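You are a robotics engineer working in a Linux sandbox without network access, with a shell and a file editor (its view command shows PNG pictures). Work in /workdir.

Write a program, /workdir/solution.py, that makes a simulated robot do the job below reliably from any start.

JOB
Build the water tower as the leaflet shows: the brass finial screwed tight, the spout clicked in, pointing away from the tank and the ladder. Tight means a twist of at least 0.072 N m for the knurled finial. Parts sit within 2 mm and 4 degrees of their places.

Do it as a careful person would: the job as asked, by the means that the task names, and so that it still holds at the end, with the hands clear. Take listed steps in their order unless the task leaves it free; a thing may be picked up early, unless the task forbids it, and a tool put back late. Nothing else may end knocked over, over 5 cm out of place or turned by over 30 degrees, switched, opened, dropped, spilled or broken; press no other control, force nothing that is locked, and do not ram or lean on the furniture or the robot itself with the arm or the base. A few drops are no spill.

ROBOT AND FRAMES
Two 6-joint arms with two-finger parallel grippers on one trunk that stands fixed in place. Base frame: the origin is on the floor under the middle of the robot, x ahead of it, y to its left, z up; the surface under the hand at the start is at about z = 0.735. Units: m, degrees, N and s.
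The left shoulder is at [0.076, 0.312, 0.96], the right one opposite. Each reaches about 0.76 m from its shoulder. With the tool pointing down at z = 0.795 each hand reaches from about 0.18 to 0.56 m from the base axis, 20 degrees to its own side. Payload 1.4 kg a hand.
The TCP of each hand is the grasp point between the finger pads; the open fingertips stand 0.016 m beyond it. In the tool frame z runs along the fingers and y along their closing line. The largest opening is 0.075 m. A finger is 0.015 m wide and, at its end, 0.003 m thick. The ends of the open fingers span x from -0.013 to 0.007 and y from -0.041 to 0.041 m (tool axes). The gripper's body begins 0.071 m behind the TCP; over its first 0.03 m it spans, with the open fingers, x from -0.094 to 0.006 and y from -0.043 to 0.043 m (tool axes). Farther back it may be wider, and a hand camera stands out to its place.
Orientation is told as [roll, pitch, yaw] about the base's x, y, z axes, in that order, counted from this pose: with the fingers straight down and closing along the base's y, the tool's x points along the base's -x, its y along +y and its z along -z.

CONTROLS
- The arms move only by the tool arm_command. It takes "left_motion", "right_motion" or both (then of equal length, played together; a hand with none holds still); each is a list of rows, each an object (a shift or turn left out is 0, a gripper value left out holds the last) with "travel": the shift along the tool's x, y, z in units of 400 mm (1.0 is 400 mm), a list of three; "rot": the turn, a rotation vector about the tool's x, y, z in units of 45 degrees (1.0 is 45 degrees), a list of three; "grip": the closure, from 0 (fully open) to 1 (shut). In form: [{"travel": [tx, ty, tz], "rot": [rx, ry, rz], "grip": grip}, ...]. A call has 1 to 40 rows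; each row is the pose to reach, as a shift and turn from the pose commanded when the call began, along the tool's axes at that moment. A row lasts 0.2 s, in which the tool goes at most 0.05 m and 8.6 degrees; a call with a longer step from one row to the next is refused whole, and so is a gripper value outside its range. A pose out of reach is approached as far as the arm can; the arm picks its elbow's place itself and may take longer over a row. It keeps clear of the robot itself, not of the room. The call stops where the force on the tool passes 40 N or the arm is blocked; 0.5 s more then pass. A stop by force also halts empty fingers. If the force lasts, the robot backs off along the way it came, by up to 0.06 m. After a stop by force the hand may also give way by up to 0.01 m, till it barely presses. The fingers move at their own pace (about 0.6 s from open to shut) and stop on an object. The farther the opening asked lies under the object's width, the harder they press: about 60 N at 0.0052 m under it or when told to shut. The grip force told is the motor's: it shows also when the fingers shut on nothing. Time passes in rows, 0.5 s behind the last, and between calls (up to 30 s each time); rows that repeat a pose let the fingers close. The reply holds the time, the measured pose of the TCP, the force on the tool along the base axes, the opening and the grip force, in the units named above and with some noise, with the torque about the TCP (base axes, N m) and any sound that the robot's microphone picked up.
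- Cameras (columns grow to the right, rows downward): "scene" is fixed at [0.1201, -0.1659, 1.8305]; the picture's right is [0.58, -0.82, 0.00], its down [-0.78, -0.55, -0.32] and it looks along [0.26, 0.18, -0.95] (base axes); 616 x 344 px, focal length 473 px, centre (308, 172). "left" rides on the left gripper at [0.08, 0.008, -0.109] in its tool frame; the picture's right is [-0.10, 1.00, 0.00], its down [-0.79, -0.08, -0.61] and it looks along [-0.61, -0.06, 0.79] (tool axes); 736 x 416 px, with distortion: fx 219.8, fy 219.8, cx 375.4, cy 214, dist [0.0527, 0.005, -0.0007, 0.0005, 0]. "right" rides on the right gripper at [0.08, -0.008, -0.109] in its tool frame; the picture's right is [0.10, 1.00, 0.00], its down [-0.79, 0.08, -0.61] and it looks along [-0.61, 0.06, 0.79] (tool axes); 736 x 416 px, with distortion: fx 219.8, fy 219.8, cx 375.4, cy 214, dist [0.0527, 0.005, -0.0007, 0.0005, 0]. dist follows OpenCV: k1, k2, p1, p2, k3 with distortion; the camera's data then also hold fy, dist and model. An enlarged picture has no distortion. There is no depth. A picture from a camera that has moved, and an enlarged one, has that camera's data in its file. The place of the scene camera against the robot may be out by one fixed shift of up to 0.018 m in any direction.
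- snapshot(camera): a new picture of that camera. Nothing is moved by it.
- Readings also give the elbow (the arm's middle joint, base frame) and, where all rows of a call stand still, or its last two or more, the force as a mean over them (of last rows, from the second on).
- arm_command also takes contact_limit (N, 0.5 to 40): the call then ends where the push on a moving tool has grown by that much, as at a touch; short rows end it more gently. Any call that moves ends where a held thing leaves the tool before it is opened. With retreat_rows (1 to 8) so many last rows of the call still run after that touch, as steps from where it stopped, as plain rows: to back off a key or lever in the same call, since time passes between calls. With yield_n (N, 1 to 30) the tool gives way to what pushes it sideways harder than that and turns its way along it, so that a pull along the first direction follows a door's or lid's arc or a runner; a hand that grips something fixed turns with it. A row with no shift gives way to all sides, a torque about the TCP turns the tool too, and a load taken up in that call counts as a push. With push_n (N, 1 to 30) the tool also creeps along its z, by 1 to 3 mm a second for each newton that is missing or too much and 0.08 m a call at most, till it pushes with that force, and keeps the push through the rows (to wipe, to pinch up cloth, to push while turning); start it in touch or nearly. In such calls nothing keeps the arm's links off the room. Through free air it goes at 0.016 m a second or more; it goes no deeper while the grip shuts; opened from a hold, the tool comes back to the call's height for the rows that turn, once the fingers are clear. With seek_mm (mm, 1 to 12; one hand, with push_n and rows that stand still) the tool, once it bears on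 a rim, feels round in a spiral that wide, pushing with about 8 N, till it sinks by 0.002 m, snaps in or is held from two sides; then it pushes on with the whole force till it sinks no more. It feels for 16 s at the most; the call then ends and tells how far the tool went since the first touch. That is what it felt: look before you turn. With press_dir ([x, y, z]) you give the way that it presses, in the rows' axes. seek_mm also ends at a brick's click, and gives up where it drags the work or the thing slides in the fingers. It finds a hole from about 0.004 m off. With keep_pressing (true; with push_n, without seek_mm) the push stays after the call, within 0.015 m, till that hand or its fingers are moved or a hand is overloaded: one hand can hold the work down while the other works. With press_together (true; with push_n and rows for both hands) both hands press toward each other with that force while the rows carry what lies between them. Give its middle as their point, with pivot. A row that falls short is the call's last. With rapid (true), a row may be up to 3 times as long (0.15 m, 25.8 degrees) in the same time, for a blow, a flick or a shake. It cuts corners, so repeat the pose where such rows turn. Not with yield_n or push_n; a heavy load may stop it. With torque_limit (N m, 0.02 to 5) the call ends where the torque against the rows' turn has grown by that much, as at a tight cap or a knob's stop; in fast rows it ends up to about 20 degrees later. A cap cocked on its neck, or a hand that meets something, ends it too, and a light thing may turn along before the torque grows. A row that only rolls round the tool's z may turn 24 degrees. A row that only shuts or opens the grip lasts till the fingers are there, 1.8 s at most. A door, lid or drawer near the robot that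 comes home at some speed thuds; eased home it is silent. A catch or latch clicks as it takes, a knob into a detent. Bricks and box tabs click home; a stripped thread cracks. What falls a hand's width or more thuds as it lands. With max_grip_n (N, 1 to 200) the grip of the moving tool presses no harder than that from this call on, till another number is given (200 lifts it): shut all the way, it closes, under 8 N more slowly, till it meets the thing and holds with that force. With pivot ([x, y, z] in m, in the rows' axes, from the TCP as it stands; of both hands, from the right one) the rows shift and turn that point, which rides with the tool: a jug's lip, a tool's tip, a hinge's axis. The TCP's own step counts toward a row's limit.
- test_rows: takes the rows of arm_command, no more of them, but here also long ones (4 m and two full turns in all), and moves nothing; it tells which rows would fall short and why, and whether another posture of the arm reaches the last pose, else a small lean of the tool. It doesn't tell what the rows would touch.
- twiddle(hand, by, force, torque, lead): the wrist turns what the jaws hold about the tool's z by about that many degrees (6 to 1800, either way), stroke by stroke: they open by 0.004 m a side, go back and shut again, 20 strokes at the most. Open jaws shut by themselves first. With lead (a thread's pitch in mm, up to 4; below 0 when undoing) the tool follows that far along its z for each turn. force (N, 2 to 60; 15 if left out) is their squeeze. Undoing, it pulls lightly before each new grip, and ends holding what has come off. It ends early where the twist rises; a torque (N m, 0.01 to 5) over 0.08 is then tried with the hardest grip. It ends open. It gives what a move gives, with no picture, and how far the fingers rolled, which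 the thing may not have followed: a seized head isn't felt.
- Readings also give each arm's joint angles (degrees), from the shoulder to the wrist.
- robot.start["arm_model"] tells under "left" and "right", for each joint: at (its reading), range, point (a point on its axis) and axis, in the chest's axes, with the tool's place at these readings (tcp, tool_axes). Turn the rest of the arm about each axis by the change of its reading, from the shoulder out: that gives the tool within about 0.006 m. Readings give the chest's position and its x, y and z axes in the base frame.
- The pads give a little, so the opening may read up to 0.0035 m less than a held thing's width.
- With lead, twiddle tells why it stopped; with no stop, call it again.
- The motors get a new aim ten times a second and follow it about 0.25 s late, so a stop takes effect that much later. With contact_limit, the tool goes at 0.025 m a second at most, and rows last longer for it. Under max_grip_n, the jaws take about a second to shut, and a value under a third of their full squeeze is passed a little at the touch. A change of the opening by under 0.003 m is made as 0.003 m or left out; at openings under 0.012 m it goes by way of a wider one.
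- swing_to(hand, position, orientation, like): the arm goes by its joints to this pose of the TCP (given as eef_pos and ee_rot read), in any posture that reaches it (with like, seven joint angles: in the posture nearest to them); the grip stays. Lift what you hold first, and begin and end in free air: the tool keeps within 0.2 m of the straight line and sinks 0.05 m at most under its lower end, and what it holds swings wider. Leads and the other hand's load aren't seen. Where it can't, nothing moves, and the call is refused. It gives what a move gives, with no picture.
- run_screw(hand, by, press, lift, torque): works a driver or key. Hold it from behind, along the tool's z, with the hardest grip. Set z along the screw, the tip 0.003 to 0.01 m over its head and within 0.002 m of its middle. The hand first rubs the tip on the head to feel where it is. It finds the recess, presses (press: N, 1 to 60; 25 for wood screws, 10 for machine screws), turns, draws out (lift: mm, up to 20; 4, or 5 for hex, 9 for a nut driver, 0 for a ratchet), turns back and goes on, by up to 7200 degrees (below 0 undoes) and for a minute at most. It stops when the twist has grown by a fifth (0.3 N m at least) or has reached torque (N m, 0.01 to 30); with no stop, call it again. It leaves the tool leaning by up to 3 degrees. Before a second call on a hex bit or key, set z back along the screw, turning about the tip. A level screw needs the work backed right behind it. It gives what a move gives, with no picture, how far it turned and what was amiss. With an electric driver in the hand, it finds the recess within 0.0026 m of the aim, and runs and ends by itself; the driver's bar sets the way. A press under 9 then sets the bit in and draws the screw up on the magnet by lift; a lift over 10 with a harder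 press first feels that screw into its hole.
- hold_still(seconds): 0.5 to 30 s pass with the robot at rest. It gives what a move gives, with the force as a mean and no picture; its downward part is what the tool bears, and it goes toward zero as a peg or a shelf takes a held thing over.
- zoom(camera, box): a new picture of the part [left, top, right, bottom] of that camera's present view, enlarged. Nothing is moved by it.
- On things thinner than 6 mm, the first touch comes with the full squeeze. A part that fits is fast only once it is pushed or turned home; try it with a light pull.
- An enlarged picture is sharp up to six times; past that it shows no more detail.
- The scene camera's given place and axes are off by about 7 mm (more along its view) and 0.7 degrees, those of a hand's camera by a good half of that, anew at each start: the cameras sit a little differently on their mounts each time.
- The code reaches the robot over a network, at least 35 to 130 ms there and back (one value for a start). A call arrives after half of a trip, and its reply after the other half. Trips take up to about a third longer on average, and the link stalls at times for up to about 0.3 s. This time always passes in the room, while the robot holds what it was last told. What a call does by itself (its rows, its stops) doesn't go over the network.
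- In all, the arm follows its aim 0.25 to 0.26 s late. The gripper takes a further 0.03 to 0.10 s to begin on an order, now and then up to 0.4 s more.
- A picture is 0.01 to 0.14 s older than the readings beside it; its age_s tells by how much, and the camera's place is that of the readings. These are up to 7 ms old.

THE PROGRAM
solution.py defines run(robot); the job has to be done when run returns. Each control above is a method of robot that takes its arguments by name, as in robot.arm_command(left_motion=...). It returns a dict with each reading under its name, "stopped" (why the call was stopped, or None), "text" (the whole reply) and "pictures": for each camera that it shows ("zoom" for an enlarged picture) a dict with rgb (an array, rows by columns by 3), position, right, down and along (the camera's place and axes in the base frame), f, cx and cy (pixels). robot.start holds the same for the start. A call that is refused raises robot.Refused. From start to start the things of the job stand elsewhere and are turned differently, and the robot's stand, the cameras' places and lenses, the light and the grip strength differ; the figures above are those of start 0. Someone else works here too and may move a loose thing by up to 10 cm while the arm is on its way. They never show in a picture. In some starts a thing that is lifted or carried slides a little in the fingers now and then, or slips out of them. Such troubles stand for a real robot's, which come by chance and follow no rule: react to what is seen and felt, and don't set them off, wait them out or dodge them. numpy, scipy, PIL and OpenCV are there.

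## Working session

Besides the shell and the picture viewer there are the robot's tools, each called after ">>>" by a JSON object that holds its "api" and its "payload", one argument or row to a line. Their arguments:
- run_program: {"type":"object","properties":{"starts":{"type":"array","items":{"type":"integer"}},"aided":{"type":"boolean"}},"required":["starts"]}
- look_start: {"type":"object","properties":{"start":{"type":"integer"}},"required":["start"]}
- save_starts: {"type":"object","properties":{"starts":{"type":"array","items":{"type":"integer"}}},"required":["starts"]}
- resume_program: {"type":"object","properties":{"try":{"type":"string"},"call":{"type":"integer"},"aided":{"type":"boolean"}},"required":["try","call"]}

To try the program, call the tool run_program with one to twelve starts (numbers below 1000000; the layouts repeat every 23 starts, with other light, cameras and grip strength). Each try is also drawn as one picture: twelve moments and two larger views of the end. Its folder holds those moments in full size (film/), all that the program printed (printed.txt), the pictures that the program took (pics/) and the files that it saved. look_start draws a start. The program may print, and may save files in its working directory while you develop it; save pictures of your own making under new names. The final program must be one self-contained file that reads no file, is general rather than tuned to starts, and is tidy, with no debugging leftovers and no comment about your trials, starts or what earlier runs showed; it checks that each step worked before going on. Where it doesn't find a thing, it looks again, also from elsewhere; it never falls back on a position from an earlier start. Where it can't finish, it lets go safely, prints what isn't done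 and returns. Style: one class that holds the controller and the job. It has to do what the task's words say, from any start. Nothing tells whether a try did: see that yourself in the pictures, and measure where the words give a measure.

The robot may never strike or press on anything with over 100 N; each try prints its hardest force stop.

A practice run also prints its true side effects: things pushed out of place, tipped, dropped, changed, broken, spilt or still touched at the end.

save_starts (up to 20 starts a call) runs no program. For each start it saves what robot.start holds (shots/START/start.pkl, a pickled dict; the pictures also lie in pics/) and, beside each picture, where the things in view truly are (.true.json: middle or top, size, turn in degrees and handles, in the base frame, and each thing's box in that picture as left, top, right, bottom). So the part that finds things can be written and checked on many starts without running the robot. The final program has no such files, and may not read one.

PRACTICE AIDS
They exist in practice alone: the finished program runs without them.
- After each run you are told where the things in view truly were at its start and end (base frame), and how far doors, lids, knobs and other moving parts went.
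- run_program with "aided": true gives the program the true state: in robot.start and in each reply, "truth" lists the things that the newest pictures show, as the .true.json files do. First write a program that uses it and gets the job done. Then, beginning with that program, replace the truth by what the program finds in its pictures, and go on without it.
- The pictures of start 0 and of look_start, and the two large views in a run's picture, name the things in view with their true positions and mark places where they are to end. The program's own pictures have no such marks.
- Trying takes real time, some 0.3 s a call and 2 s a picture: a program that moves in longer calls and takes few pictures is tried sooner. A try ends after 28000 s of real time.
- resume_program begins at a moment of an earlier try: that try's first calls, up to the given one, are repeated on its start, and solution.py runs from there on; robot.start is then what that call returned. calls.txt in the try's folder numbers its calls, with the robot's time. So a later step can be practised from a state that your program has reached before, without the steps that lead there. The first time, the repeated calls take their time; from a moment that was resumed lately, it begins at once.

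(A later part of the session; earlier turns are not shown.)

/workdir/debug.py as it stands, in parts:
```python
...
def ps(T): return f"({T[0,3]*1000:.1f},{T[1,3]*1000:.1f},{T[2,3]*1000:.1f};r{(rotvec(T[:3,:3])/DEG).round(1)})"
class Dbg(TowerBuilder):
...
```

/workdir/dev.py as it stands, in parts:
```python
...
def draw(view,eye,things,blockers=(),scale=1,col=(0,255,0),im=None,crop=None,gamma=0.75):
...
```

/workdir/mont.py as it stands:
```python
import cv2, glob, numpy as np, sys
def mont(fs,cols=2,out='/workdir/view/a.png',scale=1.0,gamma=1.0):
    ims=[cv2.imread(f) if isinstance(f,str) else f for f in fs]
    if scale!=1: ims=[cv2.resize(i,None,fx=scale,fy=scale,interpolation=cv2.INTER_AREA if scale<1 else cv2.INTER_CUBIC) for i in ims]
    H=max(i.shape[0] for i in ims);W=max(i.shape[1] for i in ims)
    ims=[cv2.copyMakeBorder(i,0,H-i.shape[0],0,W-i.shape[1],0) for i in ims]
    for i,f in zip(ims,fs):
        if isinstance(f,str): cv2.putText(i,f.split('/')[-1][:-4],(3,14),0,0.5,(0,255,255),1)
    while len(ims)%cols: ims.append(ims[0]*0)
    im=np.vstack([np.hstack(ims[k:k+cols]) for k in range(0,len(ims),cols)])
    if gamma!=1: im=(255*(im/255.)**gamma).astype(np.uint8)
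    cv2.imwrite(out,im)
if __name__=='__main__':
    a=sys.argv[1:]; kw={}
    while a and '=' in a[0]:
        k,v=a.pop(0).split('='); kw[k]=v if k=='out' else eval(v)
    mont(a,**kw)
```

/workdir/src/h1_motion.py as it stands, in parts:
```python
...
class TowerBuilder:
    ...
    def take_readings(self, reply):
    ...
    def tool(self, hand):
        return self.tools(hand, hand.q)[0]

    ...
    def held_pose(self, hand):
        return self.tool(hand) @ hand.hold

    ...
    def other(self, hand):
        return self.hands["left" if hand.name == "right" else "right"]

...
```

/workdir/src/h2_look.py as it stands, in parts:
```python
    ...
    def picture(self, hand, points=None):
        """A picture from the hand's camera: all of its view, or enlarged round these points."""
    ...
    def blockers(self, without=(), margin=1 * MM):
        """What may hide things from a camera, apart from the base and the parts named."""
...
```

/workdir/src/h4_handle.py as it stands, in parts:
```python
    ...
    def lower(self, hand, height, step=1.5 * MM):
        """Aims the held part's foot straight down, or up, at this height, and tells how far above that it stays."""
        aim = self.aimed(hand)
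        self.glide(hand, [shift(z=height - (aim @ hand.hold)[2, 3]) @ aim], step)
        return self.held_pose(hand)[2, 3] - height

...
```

>>> {"api": "run_program", "payload": {
  "starts": [0,3]
}}

```text
start 0: the program ran to its end; ended at 201 s after 131 calls; force stops 0; side effects: tower shaft is still touched; picture: runs/010_start0/film.png
truly, at the start (base frame, m): boarded pipe shaft middle [0.502, 0.147, 0.775], turned -24.0 degrees; timber leg middle [0.44, 0.17, 0.778], turned -90.0 degrees; timber leg middle [0.44, 0.125, 0.778], turned -90.0 degrees; timber leg middle [0.44, 0.08, 0.778], turned -90.0 degrees; timber leg middle [0.44, 0.035, 0.778], turned -90.0 degrees; plank deck middle [0.339, -0.325, 0.751], turned 97.0 degrees; stave tank middle [0.422, -0.277, 0.769], turned -109.0 degrees; conical roof middle [0.476, -0.421, 0.754], turned 127.0 degrees; ladder middle [0.36, 0.18, 0.79], turned -90.0 degrees; knurled finial middle [0.255, -0.334, 0.751], turned 12.0 degrees; filler spout middle [0.247, 0.075, 0.75], turned -61.0 degrees; tower base middle [0.415, -0.12, 0.822], turned -90.0 degrees; blue project board middle [0.51, -0.12, 0.742], turned -90.0 degrees; blue plug middle [0.52, 0.574, 0.741], turned 180.0 degrees; blue lead middle [0.54, 0.421, 0.737]; water tower leaflet middle [0.667, -0.12, 0.877], turned -90.0 degrees
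truly, at the end (base frame, m): boarded pipe shaft middle [0.416, -0.121, 0.788], turned -3.0 degrees; timber leg middle [0.44, 0.17, 0.778], turned -90.0 degrees; timber leg middle [0.44, 0.125, 0.778], turned -90.0 degrees; timber leg middle [0.44, 0.08, 0.778], turned -90.0 degrees; timber leg middle [0.44, 0.035, 0.778], turned -90.0 degrees; plank deck middle [0.339, -0.325, 0.751], turned 97.0 degrees; stave tank middle [0.422, -0.277, 0.769], turned -109.0 degrees; conical roof middle [0.476, -0.421, 0.754], turned 127.0 degrees; ladder middle [0.36, 0.18, 0.79], turned -90.0 degrees; knurled finial middle [0.255, -0.334, 0.751], turned 12.0 degrees; filler spout middle [0.247, 0.075, 0.75], turned -61.0 degrees; tower base middle [0.415, -0.121, 0.822], turned -90.0 degrees; blue project board middle [0.51, -0.12, 0.742], turned -90.0 degrees; water tower leaflet middle [0.667, -0.12, 0.877], turned -90.0 degrees
FAIL the shaft does not go down
end calls 131 pics 67 clock 201.3 O [ 0.417 -0.132  0.744]
shaft(86.5,267.8,0.1;r[-0.9 -0.5 65. ]) leg(25.0,155.0,0.0;r[0. 0. 0.]) leg(25.0,200.0,0.0;r[0. 0. 0.]) leg(25.0,245.0,0.0;r[0. 0. 0.]) leg(25.0,290.0,0.0;r[0. 0. 0.]) deck(-76.1,-206.0,3.6;r[   1.5   -0.9 -173.4]) tank(9.2,-157.2,-2.3;r[-0.4  0.3  4.5]) roof(61.2,-302.2,3.0;r[-0.5  0.  -0.4]) finial(-165.2,-202.1,7.6;r[ 78.  -64.4  76.7]) ladder(-55.0,300.0,0.0;r[0. 0. 0.]) spout(-140.7,193.8,7.4;r[ 23.5 -88.1  22.9])

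start 3: the program ran to its end; ended at 239 s after 132 calls; force stops 0; side effects: tower shaft is still touched; picture: runs/010_start3/film.png
truly, at the start (base frame, m): boarded pipe shaft middle [0.353, 0.251, 0.775], turned 65.0 degrees; timber leg middle [0.54, 0.27, 0.778], turned -90.0 degrees; timber leg middle [0.54, 0.225, 0.778], turned -90.0 degrees; timber leg middle [0.54, 0.18, 0.778], turned -90.0 degrees; timber leg middle [0.54, 0.135, 0.778], turned -90.0 degrees; plank deck middle [0.426, -0.171, 0.751], turned 38.0 degrees; stave tank middle [0.4, -0.287, 0.769], turned -9.0 degrees; conical roof middle [0.587, -0.295, 0.754], turned -105.0 degrees; ladder middle [0.46, 0.28, 0.79], turned -90.0 degrees; knurled finial middle [0.497, -0.279, 0.751], turned -115.0 degrees; filler spout middle [0.37, 0.155, 0.75], turned 156.0 degrees; tower base middle [0.515, -0.02, 0.822], turned -90.0 degrees; green club t-shirt middle [0.484, -0.68, 0.765], its own corners (two of the hem, then the upper outer ends) [[0.406, -0.659, 0.737], [0.472, -0.709, 0.74], [0.471, -0.766, 0.736], [0.429, -0.591, 0.736]], the middle of its top edge [0.582, -0.705, 0.744], 18% lying open; blue project board middle [0.61, -0.02, 0.742], turned -90.0 degrees
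truly, at the end (base frame, m): boarded pipe shaft middle [0.516, -0.019, 0.788], turned 1.0 degrees; timber leg middle [0.54, 0.27, 0.778], turned -90.0 degrees; timber leg middle [0.54, 0.225, 0.778], turned -90.0 degrees; timber leg middle [0.54, 0.18, 0.778], turned -90.0 degrees; timber leg middle [0.54, 0.135, 0.778], turned -90.0 degrees; plank deck middle [0.426, -0.171, 0.751], turned 38.0 degrees; stave tank middle [0.4, -0.287, 0.769], turned -9.0 degrees; conical roof middle [0.587, -0.295, 0.754], turned -105.0 degrees; ladder middle [0.46, 0.28, 0.79], turned -90.0 degrees; knurled finial middle [0.495, -0.278, 0.751], turned 154.0 degrees; filler spout middle [0.37, 0.155, 0.75], turned 156.0 degrees; tower base middle [0.516, -0.02, 0.822], turned -90.0 degrees; blue project board middle [0.61, -0.02, 0.742], turned -90.0 degrees; water tower leaflet middle [0.767, -0.02, 0.877], turned -90.0 degrees
FAIL the shaft does not go down
end calls 132 pics 64 clock 239.3 O [ 0.501 -0.012  0.744]
shaft(-161.3,271.9,-0.1;r[-0.   0.3 64.9]) leg(25.0,155.0,0.0;r[0. 0. 0.]) leg(25.0,200.0,0.0;r[0. 0. 0.]) leg(25.0,245.0,0.0;r[0. 0. 0.]) leg(25.0,290.0,0.0;r[0. 0. 0.]) deck(-89.6,-152.6,2.7;r[ -0.1   0.2 128.1]) tank(-115.6,-268.8,0.7;r[ 0.3  0.8 -0.8]) roof(72.0,-276.5,2.7;r[-0.3  0.   1.4]) finial(-11.7,-249.9,7.8;r[ 51.2 -79.4  50.9]) ladder(-55.0,300.0,0.0;r[0. 0. 0.]) spout?
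```

```bash
cd /workdir; for s in 0 3; do sed -n '/PLAN shaft.*put/,$p' runs/010_start$s/log.txt | cut -c1-170 | grep -v '^ \|^Trace\|^$'; done; ls runs/010_start0/fits | tail -22 | tr '\n' ' '
```

```text
[94] PLAN shaft left put az0/t54 (93.0,117.0,0.0;r[0. 0. 0.]) w18 6.4s
[95] travel l n13 lag [ 0.6 -0.5  1.4 -0.2 -0.1 -0.5] F [-2.1  4.2  1.5] w17.3 part (77.9,116.2,48.5;r[-0.2  0.2 89.5])
[97]   fit look 0.98/182 [-0.   0.   0.1 -0.1 -0.  -0. ] sd [0.3 0.3 0.3 0.1 0.1 0.1]
[97]   fit check_hold 0.88/118 [ 6.4 -0.5 -1.5 -0.1 -1.7  0. ] sd [0.7 0.1 0.1 0.2 2.1 0.6]
[97] PLAN shaft left put az0/t52 (0.0,0.0,8.0;r[0. 0. 0.]) w18 0.0s
[98] travel l n12 lag [-0.1 -1.5  0.9  0.1  0.1 -0.1] F [ 1.  -1.1  0.8] w17.3 part (-3.7,-1.4,172.8;r[ 0.2  0.1 89.9])
[100]   fit look 0.93/166 [ 1.1 -0.3 -0.3 -0.   0.1  0. ] sd [0.6 0.2 0.3 0.  0.1 0.1]
[100]   fit check_hold 0.85/118 [ 0.1 -0.1  0.   0.1  0.6 -0.1] sd [0.7 0.1 0.1 0.2 2.  0.6]
[101] set_jaws r n1 lag [ 0.2 -0.4 -0.  -0.3  0.2  0. ] F [-0.1  0.8  0.1] w75.0 tcp [-166.4 -350.   260.7]
[102] travel r n27 lag [-1.4 -0.4  0.3 -0.4  0.3 -0.2] F [-4.   0.4  0.5] w75.0 tcp [  -8.1 -136.6  167.8]
[103]   fit look 0.81/432 [-1.8  0.8  0.6 -0.2 -0.2 -0. ] sd [0.5 0.5 0.6 0.1 0.1 0.1]
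[104]   fit register 0.86/450 [ 0.9 -1.5  1.7 -0.1  0.4  0. ] sd [0.4 0.4 0.5 0.1 0.1 0.1]
[105] put l n2 lag [-0.5  0.5  0.8  0.1 -0.1  0.3] F [ 1.3 -4.4  1.6] w17.3 part (-0.3,0.6,165.6;r[-0.  -0.2 90.3])
[106] lower l n2 lag [-0.3  0.5  1.6  0.1 -0.1  0.3] F [-0.4 -0.5  1.9] w17.3 part (-0.1,0.7,161.4;r[-0.  -0.2 90.3])
[107]   fit register 0.67/52 [ 0.7  1.6  1.7 -0.1 -0.   0. ] sd [0.8 0.2 0.3 0.2 0.2 0.4]
[107]   fit check_hold 0.91/119 [-0.7  0.1 -0.   0.1  2.5  0.3] sd [0.8 0.1 0.1 0.2 2.3 0.6]
[108]   fit register 0.88/48 [ 0.  -0.  -0.3 -0.   0.   0. ] sd [1.1 0.9 0.6 0.2 0.2 0.4]
[108]   fit measure 0.96/118 [ 1.2  0.4  1.6 -0.7  1.9  1.4] sd [0.2 0.3 0.1 0.5 0.1 1. ]
[109] trim l n2 lag [ 0.4  0.4 -2.3  0.1  0.3  0.5] F [ 1.5 -5.1  0.7] w17.3 part (0.1,0.1,155.1;r[ 0.7  0.6 90.4])
[110] trim l n1 lag [ 0.4 -0.2 -2.9  0.3  0.6  0.2] F [ 2.1 -4.7  1. ] w17.3 part (-0.2,-0.4,157.0;r[ 0.6  0.3 89.8])
[111] trim l n1 lag [ 0.2 -0.4 -3.3 -0.   0.4  0. ] F [ 2.2 -5.1  0.3] w17.3 part (-0.0,-0.6,157.6;r[-0.2  0.2 89.7])
[112] trim l n1 lag [ 0.1 -0.8 -0.1 -0.1  0.2  0.1] F [-1.   4.2 -1. ] w17.3 part (0.2,-0.8,161.5;r[-0.3 -0.1 90. ])
[113]   fit register 0.69/49 [-0.2 -2.  -0.4 -0.   0.   0. ] sd [0.9 0.2 0.3 0.2 0.2 0.4]
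[113]   fit check_hold 0.90/116 [-2.5 -0.3 -1.4  0.6 -4.7  0.4] sd [0.8 0.1 0.2 0.3 2.1 0.4]
[114]   fit register 0.90/49 [ 0.1  0.   0.2 -0.   0.  -0. ] sd [1.1 0.9 0.6 0.2 0.2 0.4]
[114]   fit measure 0.91/130 [ 4.4 -0.   0.6 -0.2  4.7  0.6] sd [0.1 0.3 0.1 0.5 0.1 0.8]
[115] trim l n2 lag [ 0.8  1.6 -1.   0.3  0.   0.5] F [ 2.8 -6.5  0.8] w17.3 part (1.1,2.8,158.3;r[ 0.2 -0.4 90.5])
[116] trim l n1 lag [ 0.9  1.2 -1.5  0.1  0.1  0.5] F [ 1.8 -4.6  0.8] w17.3 part (0.4,0.4,158.1;r[ 0.   0.  90.1])
[117] trim l n1 lag [ 1.1  1.4 -1.9  0.2  0.1  0.6] F [-0.2 -1.9 -0.8] w17.3 part (0.4,0.5,158.1;r[ 0.1 -0.  90.2])
[118] trim l n1 lag [ 1.   1.4 -1.9  0.2 -0.1  0.6] F [ 0.7 -3.4  0.2] w17.3 part (0.3,0.2,158.5;r[-0.1 -0.1 90. ])
[119]   fit register 0.76/45 [ 0.  -0.1 -0.2 -0.1  0.   0. ] sd [0.9 0.2 0.3 0.2 0.2 0.4]
[119]   fit check_hold 0.83/114 [-1.2 -0.1 -0.8  0.4 -0.1  0. ] sd [0.4 0.1 0.2 0.3 1.9 0.4]
[120]   fit register 0.92/49 [ 0.1 -0.  -0.1 -0.   0.  -0. ] sd [1.1 0.9 0.6 0.2 0.2 0.4]
[120]   fit measure 0.95/119 [ 0.8  0.2 -0.  -0.3  0.2  0.2] sd [0.1 0.3 0.1 0.5 0.1 0.8]
[121] trim l n1 lag [ 1.2  1.4 -1.5  0.2 -0.2  0.8] F [-0.6  4.1 -0.9] w17.3 part (0.4,0.1,159.1;r[-0.1 -0.2 90.3])
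[122] lower l n8 lag [ 0.8  1.7  0.9  0.  -0.3  0.7] F [-0.2  0.9  1.8] w17.3 part (0.0,0.3,150.8;r[-0.2 -0.1 90.1])
[123] lower l n23 lag [ 1.7  1.5  2.   0.1 -0.4  0.6] F [ 0.5 -0.4  2.1] w17.3 part (1.0,0.1,19.1;r[-0.3 -0.3 90.1])
[124] trim l n1 lag [ 1.   1.4  1.3  0.2 -0.5  0.6] F [ 0.5 -1.2 -0.2] w17.3 part (-0.4,0.1,16.6;r[-0.  -0.2 89.9])
[125] lower l n5 lag [ 1.8  1.3  3.6  0.  -0.7  0.7] F [-4.1  5.5  6.1] w17.3 part (0.6,-0.2,11.8;r[-0.4 -0.2 90.1])
[126] lower l n2 lag [ 2.4  1.6  1.4 -0.  -0.8  0.7] F [-2.9  4.2  2.4] w17.3 part (1.4,0.1,12.5;r[-0.5 -0.3 90.1])
[127] feel_in l n14 lag [ 1.9  1.3  1.7  0.3 -0.4  0.4] F [-1.1  4.6  0.8] w17.3 part (0.6,0.1,12.8;r[ 0.1 -0.1 89.8])
[128] lower l n3 lag [ 2.3  1.5  3.8  0.3 -0.4  0.4] F [-4.3  6.5  6. ] w17.3 part (1.0,0.3,11.9;r[ 0.1 -0.1 89.8])
[129] lower l n2 lag [ 2.9  1.5  1.8  0.2 -0.4  0.6] F [-1.4  3.2 -0.1] w17.3 part (1.7,0.4,12.9;r[ 0.1 -0.1 89.9])
[130] feel_in l n16 lag [ 1.4  0.9  1.5  0.4 -0.2  0.1] F [-1.8  4.2  2.3] w17.3 part (0.1,-0.1,12.6;r[ 0.4 -0.  89.5])
[131] lower l n3 lag [ 1.6  1.4  3.8  0.4 -0.5  0.5] F [-4.4  6.1  5.1] w17.3 part (0.6,0.4,12.0;r[ 0.2 -0.4 89.9])
[131] FAIL Traceback (most recent call last):
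RuntimeError: the shaft does not go down
[102] PLAN shaft right put az-0/t58 (0.0,0.0,8.0;r[0. 0. 0.]) w18 0.0s
[103] travel r n16 lag [ 0.2 -0.7 -1.8 -0.2  0.2  0.1] F [-3.6 -2.7 -1.7] w17.2 part (-3.9,-0.8,169.8;r[-0.2  0.2  0.1])
[105]   fit look 0.83/157 [ 1.8 -1.5  0.6 -0.2  0.1 -0.2] sd [0.6 0.2 0.3 0.  0.1 0.1]
[105]   fit check_hold 0.86/124 [0.2 0.  0.  0.  0.7 0.1] sd [0.3 0.1 0.1 0.2 1.8 0.6]
[106] set_jaws l n1 lag [ 1.7  0.4 -0.7 -0.1 -0.2 -0.1] F [ 0.6 -0.1  1. ] w75.0 tcp [-262.9  490.4  257.8]
[107] travel l n28 lag [-0.5  0.4 -0.1  0.2  0.1  0.1] F [3.7 1.5 0.5] w75.0 tcp [ -8.3 132.9 163.7]
[108]   fit look 0.80/422 [-1.6 -1.8  0.5  0.1 -0.5  0. ] sd [0.5 0.5 0.6 0.1 0.1 0.1]
[109]   fit register 0.83/450 [ 1.4  1.4  1.5  0.1  0.4 -0.2] sd [0.4 0.4 0.5 0.1 0.1 0.1]
[110] put r n2 lag [-0.8 -1.9  0.5  0.1  0.1 -0.1] F [-0.7 -0.8  1.3] w17.2 part (-0.9,-1.9,165.2;r[ 0.1  0.1 -0.1])
[111] lower r n2 lag [-0.6 -1.5  1.3  0.1  0.2 -0.1] F [-0.8 -0.4  2. ] w17.2 part (-0.7,-1.4,161.0;r[ 0.1  0.2 -0.1])
[112]   fit register 0.75/51 [ 0.4  0.   0.5  0.1  0.  -0. ] sd [0.9 0.2 0.3 0.2 0.2 0.4]
[112]   fit check_hold 0.91/128 [-2.9 -0.1 -0.4  0.2 -5.7  0.3] sd [0.8 0.1 0.1 0.2 1.9 0.6]
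[113]   fit register 0.71/48 [ 0.1  0.  -0.5  0.   0.1 -0. ] sd [1.  0.9 0.6 0.2 0.2 0.4]
[113]   fit measure 0.91/106 [ 2.6 -0.3  1.2  0.2  7.6 -0.8] sd [0.2 0.3 0.1 0.5 0.1 1. ]
[114] trim r n2 lag [-0.5 -0.8 -0.6  0.3  0.6 -0.2] F [-0.9 -2.2  0.2] w17.2 part (-0.6,0.6,157.1;r[ 0.2  0.7 -0.1])
[115] trim r n1 lag [-1.  -0.4 -2.6  0.1  0.7 -0.2] F [2.  1.  0.3] w17.2 part (-0.7,0.5,156.2;r[-0.1  0.3 -0. ])
[116] trim r n1 lag [-1.   1.  -3.   0.2  0.7 -0.1] F [-0.7 -2.4 -1.3] w17.2 part (-0.3,1.6,157.2;r[0.  0.1 0. ])
[117] trim r n1 lag [-0.4  0.8 -3.3  0.1  0.7 -0.2] F [-0.2 -0.8 -2.3] w17.2 part (0.4,0.4,157.8;r[-0.   0.1 -0. ])
[118]   fit register 0.93/41 [ 0.1  1.1 -0.1 -0.1 -0.  -0. ] sd [0.9 0.2 0.2 0.2 0.2 0.4]
[118]   fit check_hold 0.83/123 [-0.2  0.1 -0.9 -0.2 -1.4  0.2] sd [0.4 0.1 0.1 0.2 2.1 0.6]
[119]   fit register 0.89/44 [ 0.  -0.   0.   0.  -0.1 -0. ] sd [1.  0.9 0.6 0.2 0.2 0.4]
[119]   fit measure 0.83/115 [ 1.1 -0.3 -0.1  0.1  1.6 -0.9] sd [0.2 0.3 0.1 0.5 0.1 1. ]
[120] trim r n1 lag [-0.3  0.1 -3.5  0.1  0.2 -0.4] F [ 2.6  1.2 -1.5] w17.2 part (0.5,-0.9,158.3;r[-0.  -0.4 -0.3])
[121] trim r n1 lag [ 0.1 -0.2 -3.4  0.   0.1 -0.4] F [ 0.2  0.1 -3. ] w17.2 part (0.6,-0.6,158.7;r[-0.  -0.2 -0.1])
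[122] trim r n1 lag [ 0.3 -0.5 -3.3  0.   0.  -0.5] F [ 0.7  0.6 -2. ] w17.2 part (0.6,-0.6,158.8;r[-0.  -0.2 -0.1])
[123] trim r n1 lag [ 1.1 -1.2 -2.7  0.  -0.1 -0.5] F [ 2.9  1.8 -2. ] w17.2 part (1.1,-0.9,159.3;r[ 0.  -0.2 -0. ])
[124] lower r n9 lag [ 0.1 -1.2 -0.2 -0.  -0.  -0.4] F [0.3 0.2 1.1] w17.2 part (-0.0,-1.0,149.5;r[-0.1 -0.1  0.1])
[125] lower r n23 lag [ 0.4 -0.8  0.3 -0.1  0.  -0.4] F [-0.4 -0.2  1.5] w17.2 part (0.2,-0.7,17.3;r[-0.1 -0.1  0.1])
[126] lower r n6 lag [ 1.5 -1.5  3.6 -0.3 -0.6 -0.5] F [-6.1 -1.9  8.6] w17.2 part (1.7,-1.5,11.6;r[-0.3 -0.7 -0. ])
[127] lower r n3 lag [ 1.5 -1.1  1.4 -0.2 -0.7 -0.5] F [-3.2 -1.9  4.4] w17.2 part (1.7,-1.2,12.4;r[-0.3 -0.8 -0. ])
[128] feel_in r n14 lag [ 1.6 -1.2  1.6 -0.  -0.7 -0.7] F [-0.9  2.8  2.4] w17.2 part (1.9,-1.1,12.6;r[-0.1 -0.8 -0.3])
[129] lower r n2 lag [ 1.4 -1.3  3.9 -0.  -0.7 -0.6] F [-4.3 -0.9  7.1] w17.2 part (1.7,-1.2,11.9;r[-0.1 -0.8 -0.2])
[130] lower r n3 lag [ 1.6 -1.2  1.5 -0.  -0.7 -0.7] F [-3.   0.4  3.1] w17.2 part (1.8,-1.1,12.5;r[-0.1 -0.8 -0.3])
[131] feel_in r n16 lag [ 1.6 -0.7  1.8 -0.1 -0.5 -0.6] F [0.3 1.3 0.6] w17.2 part (1.6,-0.7,12.8;r[-0.2 -0.6 -0.2])
[132] lower r n2 lag [ 1.7 -0.9  4.  -0.2 -0.6 -0.6] F [-4.6  0.1  6.7] w17.2 part (1.8,-0.9,12.0;r[-0.2 -0.6 -0.1])
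[132] FAIL Traceback (most recent call last):
RuntimeError: the shaft does not go down
0057_014_identify.jpg 0081_015_identify.jpg 0081_016_identify.jpg 0081_017_identify.jpg 0086_018_refit.jpg 0089_019_refit.jpg 0093_020_check_hold.jpg 0097_021_check_hold.jpg 0100_022_check_hold.jpg 0104_023_register.jpg 0107_024_register.jpg 0107_025_check_hold.jpg 0108_026_register.jpg 0108_027_measure.jpg 0113_028_register.jpg 0113_029_check_hold.jpg 0114_030_register.jpg 0114_031_measure.jpg 0119_032_register.jpg 0119_033_check_hold.jpg 0120_034_register.jpg 0120_035_measure.jpg 
```

```bash
cd /workdir && python3 - <<'E'
import json
seen=set()
for c in('scene','left','right'):
  for th in json.load(open(f'shots/0/pics/000_{c}.true.json'))['things']:
    if th['name'] not in seen: seen.add(th['name']); print({k:v for k,v in th.items() if k!='box'})
E
F=runs/010_start0/fits; python3 mont.py cols=2 gamma=0.8 $F/0104_023* $F/0107_025* $F/0108_027* $F/0114_031*; ls runs/010_start0/film
```

```text
{'name': 'boarded pipe shaft', 'centre': [0.502, 0.147, 0.775], 'size': [0.018, 0.018, 0.062], 'yaw': -24.0, 'tilt': 0, 'foot_top_z': [0.744, 0.806]}
{'name': 'timber leg', 'centre': [0.44, 0.17, 0.778], 'size': [0.013, 0.013, 0.068], 'yaw': -90.0, 'tilt': 0, 'foot_top_z': [0.744, 0.812]}
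{'name': 'plank deck', 'centre': [0.339, -0.325, 0.751], 'size': [0.106, 0.058, 0.014], 'yaw': 97.0, 'tilt': 0, 'foot_top_z': [0.744, 0.758]}
{'name': 'stave tank', 'centre': [0.422, -0.277, 0.769], 'size': [0.054, 0.054, 0.05], 'yaw': -109.0, 'tilt': 0, 'foot_top_z': [0.744, 0.794]}
{'name': 'conical roof', 'centre': [0.476, -0.421, 0.754], 'size': [0.059, 0.059, 0.02], 'yaw': 127.0, 'tilt': 0, 'foot_top_z': [0.744, 0.764]}
{'name': 'ladder', 'centre': [0.36, 0.18, 0.79], 'size': [0.008, 0.016, 0.092], 'yaw': -90.0, 'tilt': 0, 'foot_top_z': [0.744, 0.836]}
{'name': 'knurled finial', 'centre': [0.255, -0.334, 0.751], 'size': [0.015, 0.015, 0.025], 'yaw': 12.0, 'tilt': 90, 'foot_top_z': [0.741, 0.761]}
{'name': 'filler spout', 'centre': [0.247, 0.075, 0.75], 'size': [0.042, 0.012, 0.047], 'yaw': -61.0, 'tilt': 90, 'foot_top_z': [0.744, 0.756]}
{'name': 'tower base', 'centre': [0.415, -0.12, 0.822], 'size': [0.15, 0.096, 0.156], 'yaw': -90.0, 'tilt': 0, 'foot_top_z': [0.744, 0.899]}
{'name': 'blue project board', 'centre': [0.51, -0.12, 0.742], 'size': [0.76, 0.52, 0.015], 'yaw': -90.0, 'tilt': 0, 'foot_top_z': [0.735, 0.75]}
{'name': 'blue plug', 'centre': [0.52, 0.574, 0.741], 'size': [0.013, 0.011, 0.049], 'yaw': 180.0, 'tilt': 90, 'foot_top_z': [0.735, 0.746]}
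{'name': 'blue lead', 'centre': [0.54, 0.421, 0.737], 'corners': [[0.52, 0.551, 0.741], [0.526, 0.308, 0.737], [0.557, 0.311, 0.737], [0.56, 0.551, 0.741]], 'top_z': 0.741}
{'name': 'water tower leaflet', 'centre': [0.667, -0.12, 0.877], 'size': [0.42, 0.193, 0.265], 'yaw': -90.0, 'tilt': 0, 'foot_top_z': [0.744, 1.009]}
00_0s.png
01_16s.png
02_39s.png
03_55s.png
04_66s.png
05_86s.png
06_100s.png
07_124s.png
08_141s.png
09_159s.png
10_190s.png
11_201s.png
```

View /workdir/view/a.png

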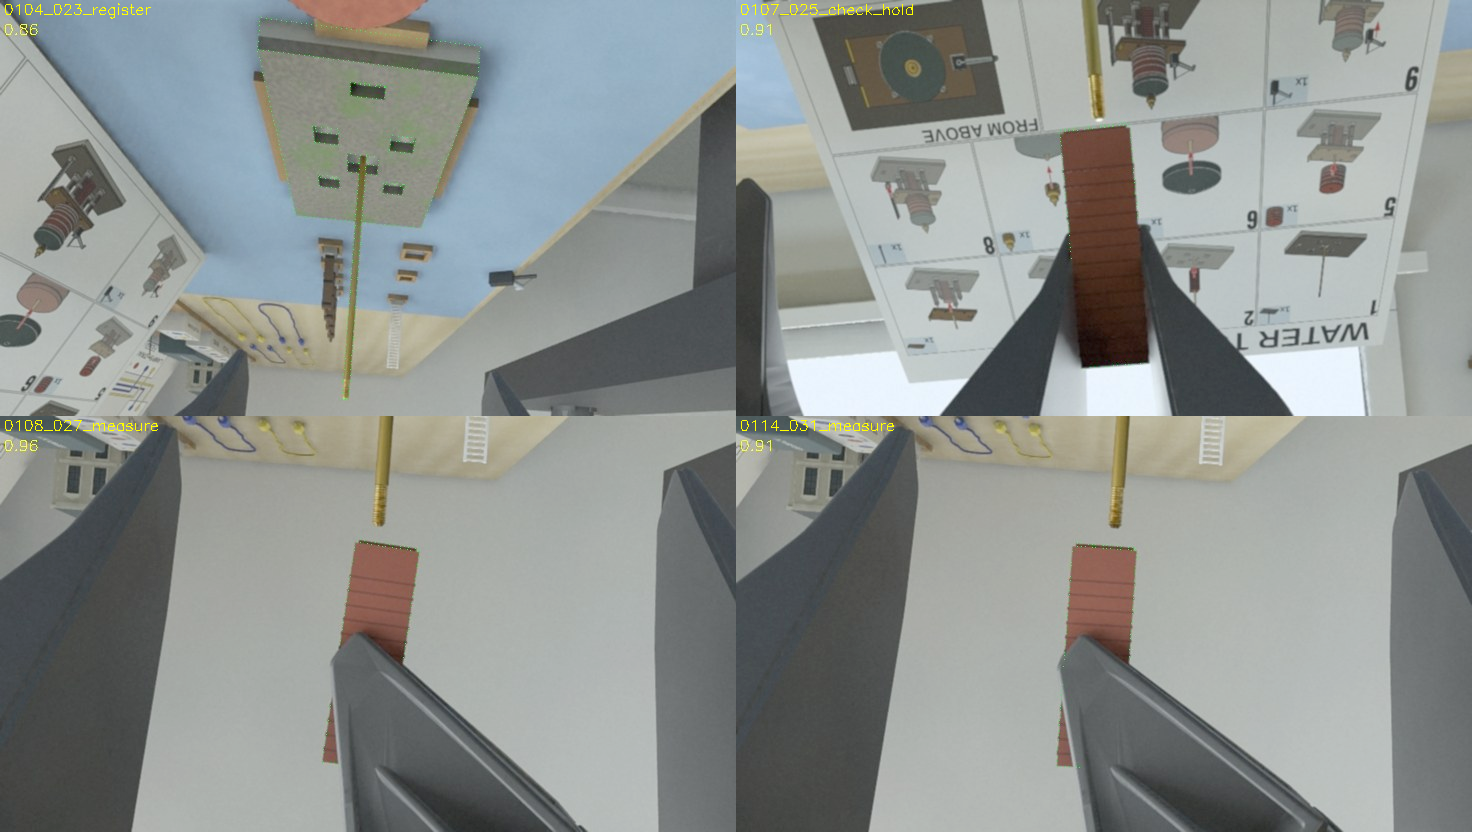

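```bash
cd /workdir && cp runs/010_start3/states/*fail.pkl resume.pkl && cat > solution.py <<'E'
import sys; sys.path.insert(0,'/workdir')
from debug import *
def run(robot):
    b=Dbg(robot); h=b.hands['right']; w=b.other(h)
    foc=np.array([[-.02,-.02,.005],[.02,.02,.03]])
    def shots(tag):
        for g in(h,w):
            v=b.picture(g,foc); cv2.imwrite(f'{tag}_{g.name}.png',draw(v,b.tool(g)@g.mount,[(BASE,np.eye(4))],b.blockers()))
    shots('a')
    b.lower(h,0.002); shots('b')
    b.lower(h,0.011)
    d=h.aim[:3,:3].T@(-EZ)
    r=b.robot.arm_command(right_motion=[{'grip':1}]*2,push_n=10,seek_mm=3,press_dir=list(d)); b.take_readings(r); print(r['text'][:900]); print(ps(b.held_pose(h)))
    shots('c')
E
```

```text
(no output)
```

>>> {"api": "resume_program", "payload": {
  "try": "010_start3",
  "call": 132
}}

```text
start 3: the program ran to its end; ended at 261 s after 9 calls; force stops 0; side effects: tower shaft is still touched; picture: runs/011_start3/film.png
truly, at the start (base frame, m): boarded pipe shaft middle [0.353, 0.251, 0.775], turned 65.0 degrees; timber leg middle [0.54, 0.27, 0.778], turned -90.0 degrees; timber leg middle [0.54, 0.225, 0.778], turned -90.0 degrees; timber leg middle [0.54, 0.18, 0.778], turned -90.0 degrees; timber leg middle [0.54, 0.135, 0.778], turned -90.0 degrees; plank deck middle [0.426, -0.171, 0.751], turned 38.0 degrees; stave tank middle [0.4, -0.287, 0.769], turned -9.0 degrees; conical roof middle [0.587, -0.295, 0.754], turned -105.0 degrees; ladder middle [0.46, 0.28, 0.79], turned -90.0 degrees; knurled finial middle [0.497, -0.279, 0.751], turned -115.0 degrees; filler spout middle [0.37, 0.155, 0.75], turned 156.0 degrees; tower base middle [0.515, -0.02, 0.822], turned -90.0 degrees; green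 club t-shirt middle [0.484, -0.68, 0.765], its own corners (two of the hem, then the upper outer ends) [[0.406, -0.659, 0.737], [0.472, -0.709, 0.74], [0.471, -0.766, 0.736], [0.429, -0.591, 0.736]], the middle of its top edge [0.582, -0.705, 0.744], 18% lying open; blue project board middle [0.61, -0.02, 0.742], turned -90.0 degrees
truly, at the end (base frame, m): boarded pipe shaft middle [0.515, -0.019, 0.788], turned 3.0 degrees; timber leg middle [0.54, 0.27, 0.778], turned -90.0 degrees; timber leg middle [0.54, 0.225, 0.778], turned -90.0 degrees; timber leg middle [0.54, 0.18, 0.778], turned -90.0 degrees; timber leg middle [0.54, 0.135, 0.778], turned -90.0 degrees; plank deck middle [0.426, -0.171, 0.751], turned 38.0 degrees; stave tank middle [0.4, -0.287, 0.769], turned -9.0 degrees; conical roof middle [0.587, -0.295, 0.754], turned -105.0 degrees; ladder middle [0.46, 0.28, 0.79], turned -90.0 degrees; knurled finial middle [0.495, -0.278, 0.751], turned 154.0 degrees; filler spout middle [0.371, 0.155, 0.75], turned 156.0 degrees; tower base middle [0.515, -0.019, 0.822], turned -90.0 degrees; blue project board middle [0.61, -0.02, 0.742], turned -90.0 degrees; water tower leaflet middle [0.767, -0.02, 0.877], turned -90.0 degrees
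clock: 260.4
left_eef_pos: [0.511, 0.1081, 0.9066]
left_ee_rot: [5.7, -51.1, -97.9]
left_wrist_force: [0.5, 0.3, 0.2]
left_mean force: [-0.12, 0.02, 0.11]
left_wrist_torque: [0.04, 0.0, 0.02]
left_gripper_width: 0.075
left_grip_force: 0.0
left_joint angles: [11.3, 40.6, 0.0, 73.0, 53.2, 39.9, -77.7]
left_elbow: [0.2479, 0.2618, 1.1599]
right_eef_pos: [0.5139, -0.0199, 0.792]
right_ee_rot: [-10.9, -64.5, 15.7]
right_wrist_force: [2.3, -0.2, 11.3]
right_mean force: [-1.68, -1.54, 9.77]
right_wrist_torque: [-0.18, 0.08, 0.08]
right_gripper_width: 0.0172
right_grip_force: 34.6
right_joint angles: [40.6, 46.2, 0.0, 111.3, -37.1, 123.0, 12.5]
right_elbow: [0.2199, -0.163, 1.143]
right joints allow a turn about the tool's z of: [100.0, -130.0]
the right tool went since the first touch: [-0.0016, -0.0007, -0.0017]
chest position: [-0.0, 0.0001, 0.96]
chest axes: [[1.0, 0.0, 0.0002], [0.0, 1.0, 0
(0.7,3.0,7.5;r[ 2.1 -5.3  2. ])
```

```bash
cd /workdir && R=runs/011_start3; cat $R/log.txt | cut -c1-170; python3 mont.py cols=2 $R/a_left.png $R/a_right.png $R/c_left.png $R/c_right.png
```

```text
[135] lower r n4 lag [ 2.6 -1.3  8.2 -0.4 -1.3 -1. ] F [-13.3  -3.9  16.1] w17.2 part (3.3,-1.5,10.2;r[-0.4 -1.4 -0.5])
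[138] lower r n7 lag [ 2.7 -0.4  1.8 -0.2 -1.3 -0.8] F [-2.8 -0.2  1.3] w17.2 part (3.2,-0.5,12.8;r[-0.2 -1.4 -0.4])
```

View /workdir/view/a.png

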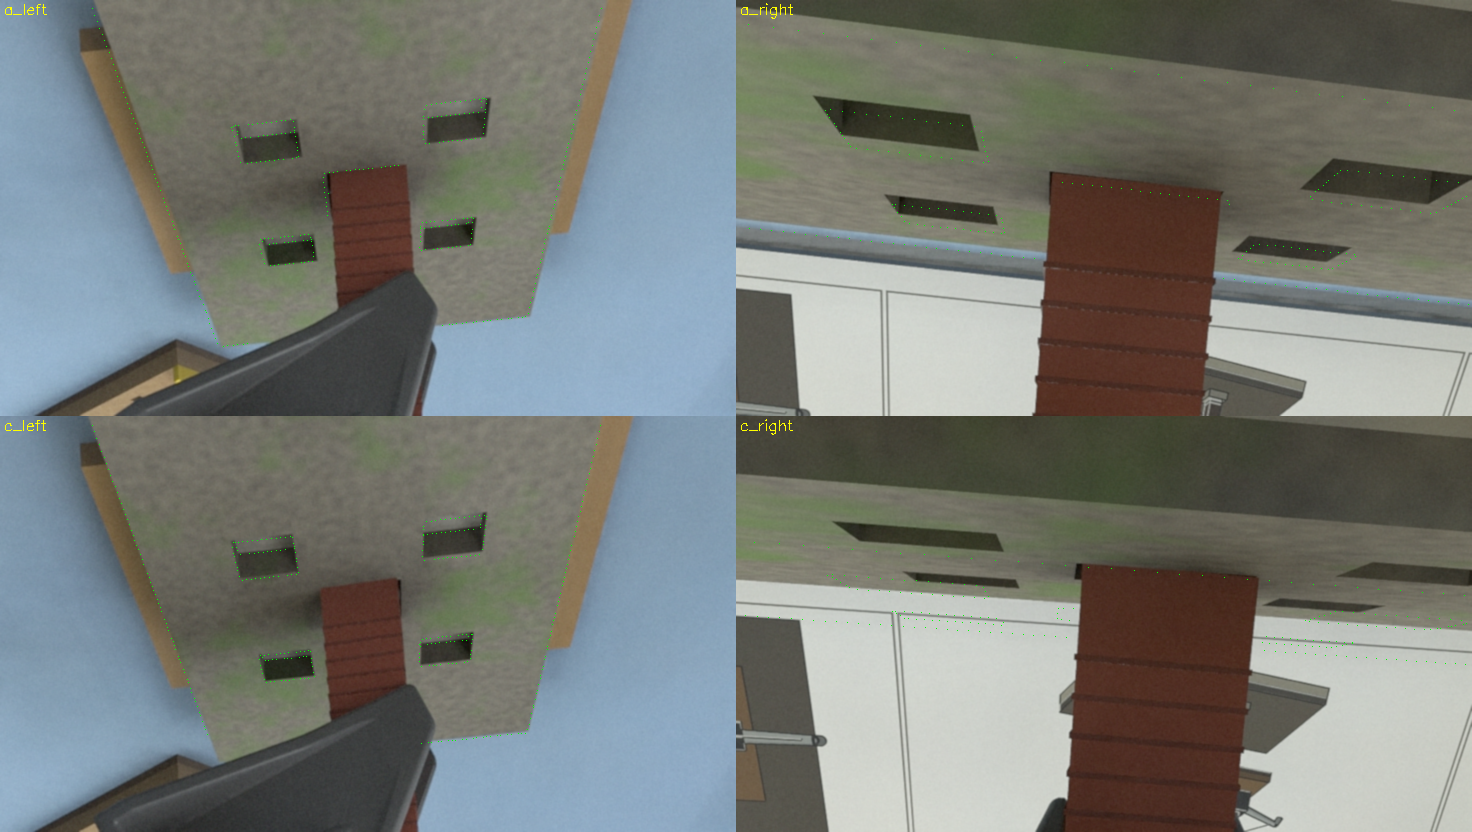

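```bash
cd /workdir && ls runs/010_start3/pics | tail -8 | tr '\n' ' '; python3 - <<'E'
import cv2,glob,numpy as np
from mont import mont
fs=sorted(glob.glob('runs/010_start3/pics/*zoom*.png'))[-2:]+sorted(glob.glob('runs/010_start0/pics/*zoom*.png'))[-2:]
out=[]
for f in fs:
    im=cv2.imread(f); r=(im[...,2].astype(int)-im[...,1]>25)&(im[...,1].astype(int)-im[...,0]<25)
    r=cv2.morphologyEx(r.astype(np.uint8),cv2.MORPH_OPEN,np.ones((9,9)))
    n,l,st,c=cv2.connectedComponentsWithStats(r); k=1+st[1:,4].argmax(); x,y,w,h=st[k,:4]
    out.append(cv2.resize(im[y-25:y+25,x+w//2-50:x+w//2+50],None,fx=7,fy=7,interpolation=cv2.INTER_CUBIC))
mont(out,gamma=0.7)
E
```

```text
137_zoom.json 137_zoom.png 138_zoom.json 138_zoom.png 143_zoom.json 143_zoom.png 144_zoom.json 144_zoom.png 
```

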